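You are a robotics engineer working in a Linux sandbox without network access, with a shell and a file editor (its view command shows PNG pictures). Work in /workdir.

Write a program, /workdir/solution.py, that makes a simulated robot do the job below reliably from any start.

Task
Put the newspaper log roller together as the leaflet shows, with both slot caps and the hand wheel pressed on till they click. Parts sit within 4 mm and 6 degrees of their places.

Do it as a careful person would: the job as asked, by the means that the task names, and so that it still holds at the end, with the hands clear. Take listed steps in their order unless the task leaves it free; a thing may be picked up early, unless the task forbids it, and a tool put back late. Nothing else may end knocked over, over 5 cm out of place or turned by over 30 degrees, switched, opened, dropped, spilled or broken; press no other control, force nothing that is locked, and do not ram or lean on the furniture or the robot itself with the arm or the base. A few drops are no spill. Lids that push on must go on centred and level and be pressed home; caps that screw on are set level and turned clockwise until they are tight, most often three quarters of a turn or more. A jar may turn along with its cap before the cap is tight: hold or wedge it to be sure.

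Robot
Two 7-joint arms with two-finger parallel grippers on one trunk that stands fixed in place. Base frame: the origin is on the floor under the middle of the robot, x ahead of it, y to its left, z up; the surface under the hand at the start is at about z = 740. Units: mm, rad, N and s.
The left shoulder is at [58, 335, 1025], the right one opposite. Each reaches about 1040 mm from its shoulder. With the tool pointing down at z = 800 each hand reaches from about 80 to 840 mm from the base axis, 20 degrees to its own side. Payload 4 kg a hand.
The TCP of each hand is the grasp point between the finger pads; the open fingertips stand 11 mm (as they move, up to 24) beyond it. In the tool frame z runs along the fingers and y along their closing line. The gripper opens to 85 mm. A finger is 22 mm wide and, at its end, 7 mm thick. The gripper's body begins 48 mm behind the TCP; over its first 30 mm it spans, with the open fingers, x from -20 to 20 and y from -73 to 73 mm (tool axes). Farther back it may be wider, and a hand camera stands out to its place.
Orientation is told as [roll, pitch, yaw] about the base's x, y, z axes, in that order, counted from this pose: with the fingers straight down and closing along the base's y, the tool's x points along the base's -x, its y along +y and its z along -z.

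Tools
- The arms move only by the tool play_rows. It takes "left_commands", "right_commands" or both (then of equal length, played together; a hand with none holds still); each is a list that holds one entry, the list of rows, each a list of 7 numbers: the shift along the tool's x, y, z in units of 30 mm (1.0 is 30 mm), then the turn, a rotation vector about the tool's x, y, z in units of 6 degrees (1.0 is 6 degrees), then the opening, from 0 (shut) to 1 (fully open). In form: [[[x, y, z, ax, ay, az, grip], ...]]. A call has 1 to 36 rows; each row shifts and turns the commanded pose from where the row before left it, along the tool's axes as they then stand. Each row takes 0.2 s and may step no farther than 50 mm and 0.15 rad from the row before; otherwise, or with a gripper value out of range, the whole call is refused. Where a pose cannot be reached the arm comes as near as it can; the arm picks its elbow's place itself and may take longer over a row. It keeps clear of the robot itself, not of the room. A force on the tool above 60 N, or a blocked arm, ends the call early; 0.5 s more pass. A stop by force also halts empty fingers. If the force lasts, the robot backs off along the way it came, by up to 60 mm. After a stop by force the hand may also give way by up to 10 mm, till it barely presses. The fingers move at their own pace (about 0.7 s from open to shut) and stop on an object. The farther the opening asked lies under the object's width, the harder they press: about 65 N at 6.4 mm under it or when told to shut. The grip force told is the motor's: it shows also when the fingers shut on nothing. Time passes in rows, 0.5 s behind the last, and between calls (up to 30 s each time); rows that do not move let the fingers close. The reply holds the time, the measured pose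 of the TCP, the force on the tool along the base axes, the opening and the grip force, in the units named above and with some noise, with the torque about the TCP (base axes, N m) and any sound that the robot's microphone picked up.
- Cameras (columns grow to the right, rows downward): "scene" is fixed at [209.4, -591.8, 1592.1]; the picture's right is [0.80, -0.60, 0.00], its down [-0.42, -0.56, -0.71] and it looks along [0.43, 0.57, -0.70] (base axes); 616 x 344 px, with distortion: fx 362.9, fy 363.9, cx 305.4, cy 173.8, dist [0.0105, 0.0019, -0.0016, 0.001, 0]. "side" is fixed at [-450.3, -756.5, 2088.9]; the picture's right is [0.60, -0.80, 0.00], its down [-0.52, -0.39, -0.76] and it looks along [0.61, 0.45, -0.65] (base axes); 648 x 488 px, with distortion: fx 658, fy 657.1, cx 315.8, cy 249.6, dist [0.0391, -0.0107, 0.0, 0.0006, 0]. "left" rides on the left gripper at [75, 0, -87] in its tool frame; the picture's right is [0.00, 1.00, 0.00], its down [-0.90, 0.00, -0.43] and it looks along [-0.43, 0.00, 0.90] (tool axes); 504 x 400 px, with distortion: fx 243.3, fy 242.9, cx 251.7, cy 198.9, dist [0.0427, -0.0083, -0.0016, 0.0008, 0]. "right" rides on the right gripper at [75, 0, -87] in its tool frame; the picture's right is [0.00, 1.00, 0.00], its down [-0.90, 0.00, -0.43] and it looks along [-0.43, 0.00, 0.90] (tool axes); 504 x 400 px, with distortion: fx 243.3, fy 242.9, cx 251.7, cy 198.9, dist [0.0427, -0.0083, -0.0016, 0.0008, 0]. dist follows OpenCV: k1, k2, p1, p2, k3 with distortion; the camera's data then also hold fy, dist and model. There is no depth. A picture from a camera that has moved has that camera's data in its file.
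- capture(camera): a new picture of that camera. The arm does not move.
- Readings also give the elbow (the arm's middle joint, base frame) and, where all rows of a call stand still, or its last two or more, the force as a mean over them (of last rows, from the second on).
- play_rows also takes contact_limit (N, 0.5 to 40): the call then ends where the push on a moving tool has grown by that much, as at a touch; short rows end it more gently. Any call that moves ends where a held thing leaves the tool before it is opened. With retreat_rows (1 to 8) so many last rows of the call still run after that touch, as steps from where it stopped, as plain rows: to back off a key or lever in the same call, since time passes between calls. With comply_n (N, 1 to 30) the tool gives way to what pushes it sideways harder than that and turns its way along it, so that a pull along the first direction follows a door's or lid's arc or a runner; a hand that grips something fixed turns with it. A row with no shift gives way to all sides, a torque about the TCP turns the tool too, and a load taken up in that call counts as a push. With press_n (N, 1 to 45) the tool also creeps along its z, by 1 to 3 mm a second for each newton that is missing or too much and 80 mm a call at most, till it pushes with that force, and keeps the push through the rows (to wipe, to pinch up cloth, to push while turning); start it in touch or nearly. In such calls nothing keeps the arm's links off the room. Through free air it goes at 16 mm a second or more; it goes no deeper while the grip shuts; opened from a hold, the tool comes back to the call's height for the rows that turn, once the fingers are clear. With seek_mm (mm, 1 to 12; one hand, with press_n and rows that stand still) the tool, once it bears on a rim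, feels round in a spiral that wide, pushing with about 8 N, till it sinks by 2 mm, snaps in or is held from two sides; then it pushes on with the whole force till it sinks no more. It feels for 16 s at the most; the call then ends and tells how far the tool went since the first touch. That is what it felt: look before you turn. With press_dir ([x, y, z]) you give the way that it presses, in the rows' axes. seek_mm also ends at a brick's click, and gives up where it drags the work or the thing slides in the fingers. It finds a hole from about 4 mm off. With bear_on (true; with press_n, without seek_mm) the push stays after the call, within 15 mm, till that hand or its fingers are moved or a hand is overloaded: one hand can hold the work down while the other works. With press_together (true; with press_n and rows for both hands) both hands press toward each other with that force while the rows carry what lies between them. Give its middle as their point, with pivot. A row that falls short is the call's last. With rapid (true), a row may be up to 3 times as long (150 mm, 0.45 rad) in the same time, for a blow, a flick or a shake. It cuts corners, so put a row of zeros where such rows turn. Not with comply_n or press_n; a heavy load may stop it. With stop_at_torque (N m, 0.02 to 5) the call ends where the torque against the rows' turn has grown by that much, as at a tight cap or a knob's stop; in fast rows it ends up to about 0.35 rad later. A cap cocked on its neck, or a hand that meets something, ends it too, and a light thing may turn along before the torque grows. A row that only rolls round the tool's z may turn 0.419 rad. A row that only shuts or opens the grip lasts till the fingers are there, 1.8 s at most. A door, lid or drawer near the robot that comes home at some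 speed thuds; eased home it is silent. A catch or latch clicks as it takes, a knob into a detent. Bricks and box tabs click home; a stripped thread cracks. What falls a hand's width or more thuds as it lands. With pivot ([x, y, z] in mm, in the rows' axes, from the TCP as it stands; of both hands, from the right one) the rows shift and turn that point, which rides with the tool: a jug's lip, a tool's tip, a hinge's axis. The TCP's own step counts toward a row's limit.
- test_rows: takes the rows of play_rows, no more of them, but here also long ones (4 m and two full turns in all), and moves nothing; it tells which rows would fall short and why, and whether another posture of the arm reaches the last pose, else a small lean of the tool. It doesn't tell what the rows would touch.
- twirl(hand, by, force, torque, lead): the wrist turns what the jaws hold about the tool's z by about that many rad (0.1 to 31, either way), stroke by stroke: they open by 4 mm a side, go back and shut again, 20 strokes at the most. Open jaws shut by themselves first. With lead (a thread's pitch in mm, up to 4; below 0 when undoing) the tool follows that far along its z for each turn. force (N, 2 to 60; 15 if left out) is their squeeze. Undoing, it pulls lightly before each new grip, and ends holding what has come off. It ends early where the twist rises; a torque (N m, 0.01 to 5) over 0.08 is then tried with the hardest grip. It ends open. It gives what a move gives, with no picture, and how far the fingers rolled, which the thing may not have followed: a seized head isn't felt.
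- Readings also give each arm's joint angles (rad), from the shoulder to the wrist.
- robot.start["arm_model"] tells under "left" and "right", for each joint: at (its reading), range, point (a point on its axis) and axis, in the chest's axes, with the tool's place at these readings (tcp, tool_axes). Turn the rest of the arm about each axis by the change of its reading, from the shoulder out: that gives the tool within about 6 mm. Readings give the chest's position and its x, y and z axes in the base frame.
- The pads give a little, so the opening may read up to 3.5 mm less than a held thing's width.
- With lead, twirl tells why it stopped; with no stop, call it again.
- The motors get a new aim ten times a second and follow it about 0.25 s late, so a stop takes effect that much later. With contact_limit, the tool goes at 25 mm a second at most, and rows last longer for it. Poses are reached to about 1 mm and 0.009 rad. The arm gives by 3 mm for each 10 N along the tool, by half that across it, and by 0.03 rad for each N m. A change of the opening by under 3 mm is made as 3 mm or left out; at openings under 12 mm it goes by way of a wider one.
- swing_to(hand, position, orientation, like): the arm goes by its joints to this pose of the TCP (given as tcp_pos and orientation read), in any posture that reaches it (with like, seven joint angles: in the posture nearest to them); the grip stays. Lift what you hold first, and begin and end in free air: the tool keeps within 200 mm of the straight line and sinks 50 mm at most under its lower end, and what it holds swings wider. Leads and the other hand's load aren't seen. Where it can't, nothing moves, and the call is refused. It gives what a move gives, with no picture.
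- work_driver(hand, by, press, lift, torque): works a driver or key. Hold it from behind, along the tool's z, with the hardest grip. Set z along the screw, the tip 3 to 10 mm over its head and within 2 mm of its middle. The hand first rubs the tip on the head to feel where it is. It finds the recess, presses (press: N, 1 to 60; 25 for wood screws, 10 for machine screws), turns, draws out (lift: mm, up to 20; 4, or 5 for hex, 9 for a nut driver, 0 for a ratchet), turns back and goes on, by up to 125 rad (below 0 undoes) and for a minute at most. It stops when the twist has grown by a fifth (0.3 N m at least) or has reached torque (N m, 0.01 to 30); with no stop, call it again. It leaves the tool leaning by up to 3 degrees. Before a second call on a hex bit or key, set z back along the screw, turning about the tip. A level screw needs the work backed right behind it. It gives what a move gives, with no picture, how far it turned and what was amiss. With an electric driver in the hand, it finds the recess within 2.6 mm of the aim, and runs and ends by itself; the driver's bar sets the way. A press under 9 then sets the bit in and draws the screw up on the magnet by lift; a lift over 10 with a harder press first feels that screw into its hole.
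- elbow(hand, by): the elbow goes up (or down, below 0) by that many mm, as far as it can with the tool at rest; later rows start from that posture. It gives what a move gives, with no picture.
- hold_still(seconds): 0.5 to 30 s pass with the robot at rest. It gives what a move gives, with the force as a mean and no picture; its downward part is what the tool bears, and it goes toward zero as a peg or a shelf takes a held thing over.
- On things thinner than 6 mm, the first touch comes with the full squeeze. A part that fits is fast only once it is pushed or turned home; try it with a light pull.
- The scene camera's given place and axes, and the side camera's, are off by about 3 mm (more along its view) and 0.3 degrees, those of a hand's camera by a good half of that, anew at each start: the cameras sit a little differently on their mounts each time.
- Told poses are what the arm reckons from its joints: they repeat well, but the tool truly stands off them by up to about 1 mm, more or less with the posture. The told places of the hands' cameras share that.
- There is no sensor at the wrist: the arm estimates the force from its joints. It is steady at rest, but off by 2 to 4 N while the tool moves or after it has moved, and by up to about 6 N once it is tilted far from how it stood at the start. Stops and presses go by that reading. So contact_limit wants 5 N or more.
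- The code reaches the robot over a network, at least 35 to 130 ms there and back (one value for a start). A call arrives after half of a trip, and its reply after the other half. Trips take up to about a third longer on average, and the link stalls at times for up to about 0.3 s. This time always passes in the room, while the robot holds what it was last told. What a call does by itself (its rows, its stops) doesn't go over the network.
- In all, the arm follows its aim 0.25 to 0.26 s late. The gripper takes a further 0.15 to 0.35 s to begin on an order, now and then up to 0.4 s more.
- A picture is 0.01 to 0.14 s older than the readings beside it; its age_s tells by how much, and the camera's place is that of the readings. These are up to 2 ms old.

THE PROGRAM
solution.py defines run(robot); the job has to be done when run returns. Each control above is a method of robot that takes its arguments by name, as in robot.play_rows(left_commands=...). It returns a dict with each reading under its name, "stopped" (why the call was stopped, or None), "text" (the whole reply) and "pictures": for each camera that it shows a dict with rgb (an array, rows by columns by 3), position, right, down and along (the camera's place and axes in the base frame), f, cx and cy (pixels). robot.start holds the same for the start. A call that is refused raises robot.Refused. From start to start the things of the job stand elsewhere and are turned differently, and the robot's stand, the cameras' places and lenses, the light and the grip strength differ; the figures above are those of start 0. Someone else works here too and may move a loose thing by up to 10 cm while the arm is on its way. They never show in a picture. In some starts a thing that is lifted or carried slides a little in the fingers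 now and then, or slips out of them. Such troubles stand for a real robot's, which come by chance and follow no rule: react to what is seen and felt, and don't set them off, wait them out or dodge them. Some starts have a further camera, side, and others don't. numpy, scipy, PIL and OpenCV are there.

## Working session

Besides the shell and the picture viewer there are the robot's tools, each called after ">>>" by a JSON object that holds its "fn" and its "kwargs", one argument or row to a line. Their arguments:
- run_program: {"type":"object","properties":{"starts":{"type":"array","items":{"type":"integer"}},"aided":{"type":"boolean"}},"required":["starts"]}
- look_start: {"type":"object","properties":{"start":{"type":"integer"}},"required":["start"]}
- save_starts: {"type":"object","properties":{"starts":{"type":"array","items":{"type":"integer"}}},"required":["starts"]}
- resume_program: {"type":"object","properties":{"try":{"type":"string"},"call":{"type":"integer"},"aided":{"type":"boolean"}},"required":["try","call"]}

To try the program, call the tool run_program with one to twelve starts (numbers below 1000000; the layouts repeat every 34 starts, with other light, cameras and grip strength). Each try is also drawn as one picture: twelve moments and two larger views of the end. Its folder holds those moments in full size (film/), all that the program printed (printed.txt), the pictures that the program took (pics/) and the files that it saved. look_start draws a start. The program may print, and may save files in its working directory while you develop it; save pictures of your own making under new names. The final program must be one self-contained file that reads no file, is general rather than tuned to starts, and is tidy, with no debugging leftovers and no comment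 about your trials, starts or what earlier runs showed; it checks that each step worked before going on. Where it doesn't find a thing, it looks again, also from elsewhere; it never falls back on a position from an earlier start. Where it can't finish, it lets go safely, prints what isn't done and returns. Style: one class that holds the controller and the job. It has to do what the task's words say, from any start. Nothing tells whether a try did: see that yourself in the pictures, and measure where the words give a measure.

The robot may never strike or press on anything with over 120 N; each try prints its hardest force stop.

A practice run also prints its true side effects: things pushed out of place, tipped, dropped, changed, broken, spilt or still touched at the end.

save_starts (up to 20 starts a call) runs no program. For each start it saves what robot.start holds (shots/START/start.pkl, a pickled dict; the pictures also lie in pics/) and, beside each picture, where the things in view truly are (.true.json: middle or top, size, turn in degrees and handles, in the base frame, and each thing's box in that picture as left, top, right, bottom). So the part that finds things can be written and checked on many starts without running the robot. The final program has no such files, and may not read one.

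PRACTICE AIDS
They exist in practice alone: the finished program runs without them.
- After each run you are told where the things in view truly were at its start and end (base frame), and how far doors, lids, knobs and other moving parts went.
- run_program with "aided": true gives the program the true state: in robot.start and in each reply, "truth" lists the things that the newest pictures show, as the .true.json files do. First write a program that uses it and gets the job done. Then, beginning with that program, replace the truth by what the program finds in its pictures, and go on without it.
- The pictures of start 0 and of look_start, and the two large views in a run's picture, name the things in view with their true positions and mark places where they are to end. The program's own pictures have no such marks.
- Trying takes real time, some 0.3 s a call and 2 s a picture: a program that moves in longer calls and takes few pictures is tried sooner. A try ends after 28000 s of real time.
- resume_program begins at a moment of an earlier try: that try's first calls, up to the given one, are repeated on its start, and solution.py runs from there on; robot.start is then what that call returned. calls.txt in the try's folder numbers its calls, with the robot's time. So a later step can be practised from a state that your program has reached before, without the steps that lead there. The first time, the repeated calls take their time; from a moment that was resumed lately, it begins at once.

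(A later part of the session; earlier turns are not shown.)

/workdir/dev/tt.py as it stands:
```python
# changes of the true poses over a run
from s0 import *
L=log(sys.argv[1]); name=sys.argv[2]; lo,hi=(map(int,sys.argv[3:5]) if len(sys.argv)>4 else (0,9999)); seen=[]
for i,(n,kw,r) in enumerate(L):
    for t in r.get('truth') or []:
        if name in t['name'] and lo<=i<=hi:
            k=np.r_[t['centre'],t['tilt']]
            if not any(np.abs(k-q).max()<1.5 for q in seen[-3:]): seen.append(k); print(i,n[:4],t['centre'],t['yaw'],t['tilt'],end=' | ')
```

>>> {"fn": "run_program", "kwargs": {
  "starts": [123,124,125,126,127,128,129,130,131,132],
  "aided": true
}}

```text
start 123: the program ran to its end; ended at 550 s after 303 calls; force stops 0; side effects: none; picture: runs/033_start123/film.png
truly, at the start (base frame, mm): side cheek middle [767.0, 433.0, 808.0], turned -75.0 degrees; side cheek middle [781.0, 383.0, 808.0], turned -75.0 degrees; water trough middle [524.0, 215.0, 754.0], turned -146.0 degrees; feed board middle [851.0, 241.0, 746.0], turned 149.0 degrees; winding spindle middle [671.0, -235.0, 759.0], turned -93.0 degrees; pressure roller middle [655.0, -290.0, 764.0], turned -93.0 degrees; slot cap middle [471.0, 50.0, 748.0], turned 139.0 degrees; slot cap middle [560.0, 470.0, 748.0], turned -32.0 degrees; hand wheel middle [613.0, -387.0, 772.0], turned 5.0 degrees; shaft rest middle [657.0, -262.0, 752.0], turned -93.0 degrees; wheel rest middle [613.0, -394.0, 749.0], turned -85.0 degrees
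truly, at the end (base frame, mm): side cheek middle [640.0, 112.0, 818.0], turned -90.0 degrees; side cheek middle [640.0, -112.0, 818.0], turned -90.0 degrees; water trough middle [641.0, 0.0, 772.0], turned 90.0 degrees; feed board middle [580.0, 0.0, 809.0], turned 90.0 degrees; winding spindle middle [640.0, -13.0, 820.0], turned -180.0 degrees; pressure roller middle [640.0, 0.0, 846.0], turned 0.0 degrees; slot cap middle [640.0, -112.0, 876.0], turned 90.0 degrees; slot cap middle [640.0, 113.0, 876.0], turned -90.0 degrees; hand wheel middle [640.0, -150.0, 820.0], turned 0.0 degrees; wheel rest middle [614.0, -394.0, 749.0], turned -85.0 degrees
the slot cap is no longer where it was; looking again
The log roller is put together.
cpu 58.4 calls 304 pictures 74 MB 242

start 124: the program ran to its end; ended at 753 s after 392 calls; force stops 0; side effects: none; picture: runs/033_start124/film.png
truly, at the start (base frame, mm): side cheek middle [808.0, 368.0, 808.0], turned -60.0 degrees; side cheek middle [834.0, 323.0, 808.0], turned -60.0 degrees; water trough middle [647.0, 207.0, 754.0], turned -1.0 degrees; feed board middle [619.0, 280.0, 746.0], turned 179.0 degrees; winding spindle middle [560.0, -236.0, 759.0], turned -89.0 degrees; pressure roller middle [549.0, -292.0, 764.0], turned -89.0 degrees; slot cap middle [509.0, 91.0, 748.0], turned 112.0 degrees; slot cap middle [510.0, 425.0, 748.0], turned 166.0 degrees; hand wheel middle [734.0, -393.0, 772.0], turned -30.0 degrees; shaft rest middle [548.0, -264.0, 752.0], turned -89.0 degrees; wheel rest middle [731.0, -400.0, 749.0], turned -120.0 degrees; leaflet middle [887.0, -101.0, 873.0], turned -74.0 degrees; cheek holder middle [821.0, 345.0, 753.0], turned -60.0 degrees
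truly, at the end (base frame, mm): side cheek middle [640.0, -112.0, 818.0], turned -90.0 degrees; side cheek middle [640.0, 112.0, 818.0], turned -90.0 degrees; water trough middle [639.0, 0.0, 772.0], turned -90.0 degrees; feed board middle [580.0, 0.0, 809.0], turned 90.0 degrees; winding spindle middle [640.0, -14.0, 820.0], turned 180.0 degrees; pressure roller middle [640.0, 0.0, 846.0], turned 0.0 degrees; slot cap middle [640.0, -112.0, 876.0], turned 90.0 degrees; slot cap middle [640.0, 113.0, 876.0], turned 90.0 degrees; hand wheel middle [640.0, -151.0, 820.0], turned 0.0 degrees
the slot cap has left the fingers; looking again
the feed board has left the fingers; looking again
the feed board is no longer where it was; looking again
The log roller is put together.
cpu 83.6 calls 393 pictures 105 MB 278

start 125: the program ran to its end; ended at 723 s after 389 calls; force stops 0; side effects: none; picture: runs/033_start125/film.png
truly, at the start (base frame, mm): side cheek middle [598.0, 398.0, 808.0], turned -96.0 degrees; side cheek middle [593.0, 347.0, 808.0], turned -96.0 degrees; water trough middle [452.0, 26.0, 754.0], turned 84.0 degrees; feed board middle [781.0, 288.0, 746.0], turned 160.0 degrees; winding spindle middle [570.0, -235.0, 759.0], turned -83.0 degrees; pressure roller middle [564.0, -292.0, 764.0], turned -83.0 degrees; slot cap middle [620.0, 277.0, 748.0], turned -142.0 degrees; slot cap middle [602.0, 185.0, 748.0], turned 14.0 degrees; hand wheel middle [659.0, -386.0, 772.0], turned 36.0 degrees; shaft rest middle [560.0, -264.0, 752.0], turned -83.0 degrees; cheek holder middle [596.0, 372.0, 753.0], turned -96.0 degrees
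truly, at the end (base frame, mm): side cheek middle [640.0, 112.0, 818.0], turned -90.0 degrees; side cheek middle [640.0, -112.0, 818.0], turned -90.0 degrees; water trough middle [640.0, 0.0, 772.0], turned 90.0 degrees; feed board middle [580.0, 0.0, 809.0], turned 90.0 degrees; winding spindle middle [640.0, -13.0, 820.0], turned 180.0 degrees; pressure roller middle [640.0, 1.0, 846.0], turned 0.0 degrees; slot cap middle [640.0, 112.0, 876.0], turned -90.0 degrees; slot cap middle [640.0, -112.0, 876.0], turned 90.0 degrees; hand wheel middle [639.0, -150.0, 820.0], turned 180.0 degrees; cheek holder middle [595.0, 372.0, 753.0], turned -96.0 degrees
the pressure roller has left the fingers; looking again
the hand wheel has left the fingers; looking again
The log roller is put together.
cpu 90.0 calls 390 pictures 100 MB 277

start 126: the program ran to its end; ended at 570 s after 301 calls; force stops 0; side effects: none; picture: runs/033_start126/film.png
truly, at the start (base frame, mm): side cheek middle [663.0, 398.0, 808.0], turned -118.0 degrees; side cheek middle [639.0, 352.0, 808.0], turned -118.0 degrees; water trough middle [486.0, 248.0, 754.0], turned -2.0 degrees; feed board middle [619.0, 540.0, 746.0], turned -159.0 degrees; winding spindle middle [616.0, -226.0, 759.0], turned -81.0 degrees; pressure roller middle [612.0, -283.0, 764.0], turned -81.0 degrees; slot cap middle [854.0, 366.0, 748.0], turned 102.0 degrees; slot cap middle [740.0, 276.0, 748.0], turned -123.0 degrees; hand wheel middle [570.0, -378.0, 772.0], turned -24.0 degrees; shaft rest middle [608.0, -256.0, 752.0], turned -81.0 degrees; wheel rest middle [567.0, -384.0, 749.0], turned -114.0 degrees
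truly, at the end (base frame, mm): side cheek middle [640.0, 112.0, 818.0], turned -90.0 degrees; side cheek middle [640.0, -112.0, 818.0], turned -90.0 degrees; water trough middle [640.0, 0.0, 772.0], turned -90.0 degrees; feed board middle [580.0, 0.0, 809.0], turned 90.0 degrees; winding spindle middle [640.0, -14.0, 820.0], turned 180.0 degrees; pressure roller middle [640.0, 0.0, 846.0], turned 0.0 degrees; slot cap middle [640.0, 112.0, 876.0], turned 90.0 degrees; slot cap middle [640.0, -112.0, 876.0], turned -90.0 degrees; hand wheel middle [640.0, -151.0, 820.0], turned 0.0 degrees; wheel rest middle [567.0, -385.0, 749.0], turned -114.0 degrees; cheek holder middle [650.0, 375.0, 753.0], turned -118.0 degrees
the pressure roller has left the fingers; looking again
The log roller is put together.
cpu 78.2 calls 302 pictures 73 MB 278

start 127: the program ran to its end; ended at 645 s after 352 calls; force stops 0; side effects: none; picture: runs/033_start127/film.png
truly, at the start (base frame, mm): side cheek middle [793.0, 343.0, 808.0], turned -119.0 degrees; side cheek middle [767.0, 298.0, 808.0], turned -119.0 degrees; water trough middle [447.0, -89.0, 754.0], turned 129.0 degrees; feed board middle [822.0, 124.0, 746.0], turned 121.0 degrees; winding spindle middle [576.0, -299.0, 759.0], turned -94.0 degrees; pressure roller middle [559.0, -354.0, 764.0], turned -94.0 degrees; slot cap middle [617.0, 140.0, 748.0], turned -103.0 degrees; slot cap middle [510.0, 96.0, 748.0], turned 90.0 degrees; hand wheel middle [665.0, -504.0, 772.0], turned 28.0 degrees; shaft rest middle [561.0, -326.0, 752.0], turned -94.0 degrees; wheel rest middle [668.0, -510.0, 749.0], turned -62.0 degrees
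truly, at the end (base frame, mm): side cheek middle [640.0, 12.0, 818.0], turned -90.0 degrees; side cheek middle [640.0, -212.0, 818.0], turned -90.0 degrees; water trough middle [640.0, -100.0, 772.0], turned 90.0 degrees; feed board middle [580.0, -100.0, 809.0], turned 90.0 degrees; winding spindle middle [640.0, -114.0, 820.0], turned 180.0 degrees; pressure roller middle [639.0, -101.0, 846.0], turned 0.0 degrees; slot cap middle [640.0, 12.0, 876.0], turned -90.0 degrees; slot cap middle [640.0, -212.0, 876.0], turned 90.0 degrees; hand wheel middle [640.0, -251.0, 820.0], turned 180.0 degrees; wheel rest middle [668.0, -512.0, 749.0], turned -61.0 degrees; shaft rest middle [560.0, -325.0, 752.0], turned -94.0 degrees
the feed board does not sit right; looking again
the hand wheel has left the fingers; looking again
The log roller is put together.
cpu 78.7 calls 353 pictures 92 MB 276

start 128: the program ran to its end; ended at 623 s after 349 calls; force stops 0; side effects: none; picture: runs/033_start128/film.png
truly, at the start (base frame, mm): side cheek middle [651.0, 413.0, 808.0], turned -114.0 degrees; side cheek middle [630.0, 366.0, 808.0], turned -114.0 degrees; water trough middle [761.0, 155.0, 754.0], turned 95.0 degrees; feed board middle [504.0, 392.0, 746.0], turned -86.0 degrees; winding spindle middle [643.0, -197.0, 759.0], turned -93.0 degrees; pressure roller middle [627.0, -252.0, 764.0], turned -93.0 degrees; slot cap middle [552.0, 266.0, 748.0], turned 82.0 degrees; slot cap middle [627.0, 195.0, 748.0], turned 141.0 degrees; hand wheel middle [707.0, -346.0, 772.0], turned 8.0 degrees; cheek holder middle [641.0, 390.0, 753.0], turned -114.0 degrees; shaft rest middle [629.0, -224.0, 752.0], turned -93.0 degrees
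truly, at the end (base frame, mm): side cheek middle [640.0, 112.0, 818.0], turned -90.0 degrees; side cheek middle [640.0, -112.0, 818.0], turned -90.0 degrees; water trough middle [640.0, 0.0, 772.0], turned 90.0 degrees; feed board middle [580.0, 0.0, 809.0], turned 90.0 degrees; winding spindle middle [640.0, -12.0, 820.0], turned -180.0 degrees; pressure roller middle [639.0, 1.0, 846.0], turned 0.0 degrees; slot cap middle [640.0, 112.0, 876.0], turned 90.0 degrees; slot cap middle [640.0, -112.0, 876.0], turned 90.0 degrees; hand wheel middle [640.0, -149.0, 820.0], turned 0.0 degrees; cheek holder middle [641.0, 390.0, 753.0], turned -114.0 degrees
the hand wheel has left the fingers; looking again
the hand wheel has left the fingers; looking again
The log roller is put together.
cpu 62.5 calls 350 pictures 94 MB 279

start 129: the program ran to its end; ended at 536 s after 303 calls; force stops 0; side effects: none; picture: runs/033_start129/film.png
truly, at the start (base frame, mm): side cheek middle [728.0, 512.0, 808.0], turned -86.0 degrees; side cheek middle [732.0, 460.0, 808.0], turned -86.0 degrees; water trough middle [623.0, 334.0, 754.0], turned -24.0 degrees; feed board middle [512.0, 598.0, 746.0], turned 27.0 degrees; winding spindle middle [710.0, -124.0, 759.0], turned -83.0 degrees; pressure roller middle [704.0, -181.0, 764.0], turned -83.0 degrees; slot cap middle [559.0, 508.0, 748.0], turned -75.0 degrees; slot cap middle [903.0, 540.0, 748.0], turned -47.0 degrees; hand wheel middle [578.0, -289.0, 772.0], turned -25.0 degrees
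truly, at the end (base frame, mm): side cheek middle [690.0, 212.0, 818.0], turned -90.0 degrees; side cheek middle [690.0, -12.0, 818.0], turned -90.0 degrees; water trough middle [690.0, 100.0, 772.0], turned -90.0 degrees; feed board middle [630.0, 100.0, 809.0], turned -90.0 degrees; winding spindle middle [689.0, 87.0, 820.0], turned -180.0 degrees; pressure roller middle [690.0, 100.0, 846.0], turned 0.0 degrees; slot cap middle [690.0, -12.0, 876.0], turned -90.0 degrees; slot cap middle [690.0, 212.0, 876.0], turned -90.0 degrees; hand wheel middle [689.0, -50.0, 820.0], turned 0.0 degrees
the feed board is no longer where it was; looking again
The log roller is put together.
cpu 51.7 calls 304 pictures 74 MB 252

start 130: the program ran to its end; ended at 913 s after 470 calls; force stops 0; side effects: none; picture: runs/033_start130/film.png
truly, at the start (base frame, mm): side cheek middle [638.0, 251.0, 808.0], turned -87.0 degrees; side cheek middle [642.0, 199.0, 808.0], turned -87.0 degrees; water trough middle [519.0, 80.0, 754.0], turned 35.0 degrees; feed board middle [497.0, 386.0, 746.0], turned -13.0 degrees; winding spindle middle [661.0, -322.0, 759.0], turned -96.0 degrees; pressure roller middle [643.0, -377.0, 764.0], turned -96.0 degrees; slot cap middle [529.0, 275.0, 748.0], turned 132.0 degrees; slot cap middle [913.0, 128.0, 748.0], turned 149.0 degrees; hand wheel middle [730.0, -470.0, 772.0], turned 26.0 degrees; cheek holder middle [640.0, 225.0, 753.0], turned -87.0 degrees; shaft rest middle [646.0, -349.0, 752.0], turned -96.0 degrees; wheel rest middle [734.0, -477.0, 749.0], turned -64.0 degrees
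truly, at the end (base frame, mm): side cheek middle [690.0, 12.0, 818.0], turned -90.0 degrees; side cheek middle [690.0, -212.0, 818.0], turned -90.0 degrees; water trough middle [690.0, -100.0, 772.0], turned 90.0 degrees; feed board middle [630.0, -100.0, 809.0], turned -90.0 degrees; winding spindle middle [691.0, -114.0, 820.0], turned -180.0 degrees; pressure roller middle [690.0, -102.0, 846.0], turned 0.0 degrees; slot cap middle [690.0, -213.0, 876.0], turned 90.0 degrees; slot cap middle [690.0, 12.0, 876.0], turned 90.0 degrees; hand wheel middle [691.0, -251.0, 820.0], turned 0.0 degrees
the side cheek has left the fingers; looking again
the slot cap has left the fingers; looking again
the left hand did not arrive (None); looking again
the left hand did not arrive (None); looking again
the left hand did not arrive (None); looking again
the slot cap has left the fingers; looking again
The log roller is put together.
cpu 83.7 calls 471 pictures 129 MB 278

start 131: the program ran to its end; ended at 474 s after 259 calls; force stops 0; side effects: none; picture: runs/033_start131/film.png
truly, at the start (base frame, mm): side cheek middle [662.0, 418.0, 808.0], turned -79.0 degrees; side cheek middle [672.0, 367.0, 808.0], turned -79.0 degrees; water trough middle [511.0, 196.0, 754.0], turned 18.0 degrees; feed board middle [735.0, 200.0, 746.0], turned -35.0 degrees; winding spindle middle [621.0, -190.0, 759.0], turned -90.0 degrees; pressure roller middle [608.0, -246.0, 764.0], turned -90.0 degrees; slot cap middle [802.0, 321.0, 748.0], turned -42.0 degrees; slot cap middle [528.0, 384.0, 748.0], turned -158.0 degrees; hand wheel middle [689.0, -357.0, 772.0], turned 37.0 degrees; shaft rest middle [608.0, -218.0, 752.0], turned -90.0 degrees
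truly, at the end (base frame, mm): side cheek middle [640.0, 112.0, 818.0], turned -90.0 degrees; side cheek middle [640.0, -112.0, 818.0], turned -90.0 degrees; water trough middle [640.0, 0.0, 772.0], turned -90.0 degrees; feed board middle [580.0, 0.0, 809.0], turned -90.0 degrees; winding spindle middle [640.0, -14.0, 820.0], turned -180.0 degrees; pressure roller middle [640.0, 0.0, 846.0], turned 0.0 degrees; slot cap middle [640.0, -112.0, 876.0], turned -90.0 degrees; slot cap middle [640.0, 113.0, 876.0], turned -90.0 degrees; hand wheel middle [640.0, -151.0, 820.0], turned 0.0 degrees; cheek holder middle [667.0, 393.0, 753.0], turned -79.0 degrees
The log roller is put together.
cpu 54.2 calls 260 pictures 59 MB 254

start 132: the program ran to its end; ended at 479 s after 263 calls; force stops 0; side effects: none; picture: runs/033_start132/film.png
truly, at the start (base frame, mm): side cheek middle [686.0, 456.0, 808.0], turned -87.0 degrees; side cheek middle [689.0, 404.0, 808.0], turned -87.0 degrees; water trough middle [453.0, 204.0, 754.0], turned -103.0 degrees; feed board middle [519.0, 448.0, 746.0], turned 166.0 degrees; winding spindle middle [633.0, -139.0, 759.0], turned -90.0 degrees; pressure roller middle [620.0, -195.0, 764.0], turned -90.0 degrees; slot cap middle [414.0, 545.0, 748.0], turned 46.0 degrees; slot cap middle [686.0, 297.0, 748.0], turned -18.0 degrees; hand wheel middle [679.0, -303.0, 772.0], turned -21.0 degrees; shaft rest middle [620.0, -167.0, 752.0], turned -90.0 degrees; cheek holder middle [687.0, 430.0, 753.0], turned -87.0 degrees; wheel rest middle [677.0, -309.0, 749.0], turned -111.0 degrees; leaflet middle [918.0, -58.0, 873.0], turned -91.0 degrees
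truly, at the end (base frame, mm): side cheek middle [640.0, 162.0, 818.0], turned -90.0 degrees; side cheek middle [640.0, -62.0, 818.0], turned -90.0 degrees; water trough middle [640.0, 50.0, 772.0], turned -90.0 degrees; feed board middle [580.0, 50.0, 809.0], turned 90.0 degrees; winding spindle middle [640.0, 36.0, 820.0], turned -180.0 degrees; pressure roller middle [640.0, 49.0, 846.0], turned 0.0 degrees; slot cap middle [640.0, 162.0, 876.0], turned 90.0 degrees; slot cap middle [640.0, -62.0, 876.0], turned -90.0 degrees; hand wheel middle [640.0, -101.0, 820.0], turned 0.0 degrees; cheek holder middle [687.0, 430.0, 753.0], turned -87.0 degrees
The log roller is put together.
cpu 55.0 calls 264 pictures 62 MB 245
```

```bash
cd /workdir; python3 dev/ev.py 033; sed -n '/slot cap [lr]/,/feed board [lr]/p' runs/033_start130/trace.txt | grep -v '^$\|pressed' | cut -c1-220 | head -40; echo; sed -n '/feed board [lr]/,/hand wheel [lr]/p' runs/033_start127/trace.txt | grep -v '^$' | cut -c1-200;  python3 dev/tt.py runs/033_start127 "feed board" | cut -c1-700; echo; python3 dev/tt.py runs/033_start128 "hand wheel" | cut -c1-900
```

```text
033_start123 t=550 worst=1.0 | seeks 1 pushes 2 troubles 1 
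033_start124 t=753 worst=1.0 | seeks 3 pushes 4 troubles 3 
033_start125 t=723 worst=1.4 roller [0, 1, -1] t90 wheel [-1, 1, 0] t90 | seeks 1 pushes 1 troubles 2 
033_start126 t=570 worst=1.0 | seeks 0 pushes 0 troubles 1 
033_start127 t=645 worst=1.7 roller [-1, -1, -1] t90 | seeks 0 pushes 1 troubles 2 
033_start128 t=623 worst=2.0 spindle [0, 2, 0] t90 roller [-1, 1, -1] t90 wheel [0, 2, 0] t90 | seeks 1 pushes 1 troubles 2 
033_start129 t=536 worst=1.4 spindle [-1, 1, 0] t90 wheel [-1, 1, 0] t90 | seeks 0 pushes 2 troubles 1 
033_start130 t=913 worst=2.2 roller [0, -2, -1] t90 | seeks 0 pushes 2 troubles 6 
033_start131 t=474 worst=1.0 | seeks 1 pushes 1 troubles 0 
033_start132 t=478 worst=1.4 roller [0, -1, -1] t90 | seeks 0 pushes 3 troubles 0 
  384 slot cap right 7.0 19 45 [-5.  0. 22.] [ 0.21  0.   -0.98] skew 0 
   seen 1.0 1.0 [0.4 0.3]   seen 1.0 1.0 [0.4 0.1]
   load [-0.4 -0.1 -0.9] [ 0.  -0.1 -0. ] 0.81 drift [-0.2 -0.6  0.3]
   load [-0.2  0.1 -0.8] [-0.  -0.1  0. ] 0.91 drift [-0.1 -0.7  0. ]
   inserted True [0.  0.2 2.4] [-1.3, 0.1, 0.0] None
   eased [-0.1 -0.   0.9] [2.6, -0.7, 1.0]
  422 slot cap left 9.3 47 73 [  0. -11.  19.] [ 0.    0.5  -0.87] skew 0 
   seen 1.0 1.0 [0.6 0.4]   seen 1.0 1.0 [0.3 0.5]the slot cap has left the fingers; looking again
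 TROUBLE 448.9 stopped in row 12 (left hand): the held thing left the tool; the commanded pose is now the measured one None 0.0 235
found [('wheel', [732.0, -471.0, 772.0], 0, 0.92), ('board', [498.0, 386.0, 746.0], 0, 0.95), ('t cap', [747.0, 161.0, 750.0], 1, 0.54)]
  516 slot cap left 11.2 47 73 [  0. -17.  10.] [ 0.    0.87 -0.5 ] skew 0 
   seen 1.0 1.0 [1.1 2.7]   seen 0.99 1.0 [0.2 0.1]the left hand did not arrive (None); looking again
 TROUBLE 548.3 None None 46.3 281
the left hand did not arrive (None); looking again
 TROUBLE 553.0 None None 46.3 283
found [('wheel', [731.0, -471.0, 772.0], 0, 0.92), ('board', [498.0, 386.0, 746.0], 0, 0.92), ('t cap', [747.0, 162.0, 750.0], 1, 0.54)]
  630 slot cap left 11.2 47 73 [  0. -17.  10.] [ 0.    0.87 -0.5 ] skew 0 
   seen 1.0 1.0 [1.1 2.7]   seen 1.0 1.0 [0.3 0.1]the left hand did not arrive (None); looking again
 TROUBLE 660.9 None None 46.3 331
the slot cap has left the fingers; looking again
 TROUBLE 667.5 stopped in row 30 (left hand): the held thing left the tool; the commanded pose is now the measured one None 13.2 332
found [('wheel', [731.0, -471.0, 772.0], 0, 0.93), ('board', [498.0, 387.0, 746.0], 0, 0.91), ('t cap', [890.0, 256.0, 748.0], 0, 0.69)]
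  735 slot cap left 9.4 47 73 [ 0. -9. 20.] [ 0.    0.41 -0.91] skew 4 
   seen 0.98 0.98 [1.3 1.6]   seen 1.0 1.0 [0.3 0.7]
   load [-2.3 -1.3  3.6] [-3.7  0.  -1.6] 0.9 drift [-0.3 -1.  -0.3]
   load [-0.2 -0.   0.3] [-0.  -0.   0.1] 0.95 drift [-0.1 -1.1  0.2]
   load [ 0.1 -0.   0.2] [-0.  -0.   0.1] 0.98 drift [-0.3 -0.8 -0.6]
   inserted True [ 0.4 -0.6  2.4] [-1.5, -0.2, 2.6] None
   eased [ 0.4 -0.7 -0.8] [-1.0, -2.9, 1.2]
  776 feed board left 7.2 36 62 [  0. -10.  22.] [ 0.   -0.1  -0.99] skew 0 

  315 feed board left 9.5 36 62 [  0. -52.  22.] [ 0.    0.1  -0.99] skew 4 
   seen 0.98 0.98 [1.9 0. ]   seen 0.98 0.98 [0.3 0.1]
   load [0.3 1.4 0.9] [ 4.   0.1 -0.3] 0.94 drift [ 1.8 -2.  -0.6]
   load [-0.4  1.7  1.6] [ 3.9  0.1 -0.4] 0.96 drift [ 2.2 -2.3 -0.8]
   inserted False [ 0.3 -0.8  9.8] [-0.9, -3.2, 1.1] None
   eased [ 0.3 -0.8  9.7] [-0.8, -3.2, 1.1]
   sits [3.8 0.5] [-0.6  0.   3.7] 0.89 0.96
the feed board does not sit right; looking again
 TROUBLE 345.1 None None 85.1 199
found [('wheel', [664.0, -502.0, 772.0], 0, 0.87), ('board', [578.0, -99.0, 807.0], None, 0.72)]
   sits [1.2 0.8] [ 0.  -0.  -1.2] 0.95 0.95
  435 hand wheel right 3.2 52 78 [ 0. -8. -9.] [0. 0. 1.] skew 0 
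0 star [822.0, 124.0, 746.0] 121.0 0 | 185 play [822.0, 124.0, 771.0] 121.0 0 | 186 play [565.0, -98.0, 853.0] 90.0 3 | 188 play [568.0, -99.0, 830.0] 90.0 3 | 190 play [579.0, -98.0, 829.0] 90.0 3 | 191 play [580.0, -100.0, 817.0] 90.0 3 | 193 play [580.0, -100.0, 809.0] 90.0 0 | 

0 star [707.0, -346.0, 772.0] 8.0 90 | 212 play [707.0, -346.0, 798.0] 8.0 90 | 255 play [705.0, -347.0, 797.0] -173.0 90 | 256 play [652.0, -211.0, 775.0] -178.0 90 | 300 play [652.0, -211.0, 799.0] -178.0 90 | 301 play [638.0, -172.0, 843.0] 27.0 93 | 303 play [641.0, -171.0, 821.0] 7.0 91 | 307 play [641.0, -172.0, 820.0] -9.0 89 | 310 play [641.0, -148.0, 820.0] 0.0 90 | 316 play [641.0, -146.0, 820.0] -2.0 90 | 319 play [640.0, -150.0, 820.0] 0.0 90 | 
```

```bash
cd /workdir && wc -l src/*.py && ls runs | tail -20
```

```text
  149 src/a_geo.py
  198 src/b_parts.py
  585 src/c_vision.py
  203 src/d_reach.py
  525 src/e_job.py
 1660 total
031_start114
031_start115
032_start103
032_start116
032_start117
032_start118
032_start119
032_start120
032_start121
032_start122
033_start123
033_start124
033_start125
033_start126
033_start127
033_start128
033_start129
033_start130
033_start131
033_start132
```

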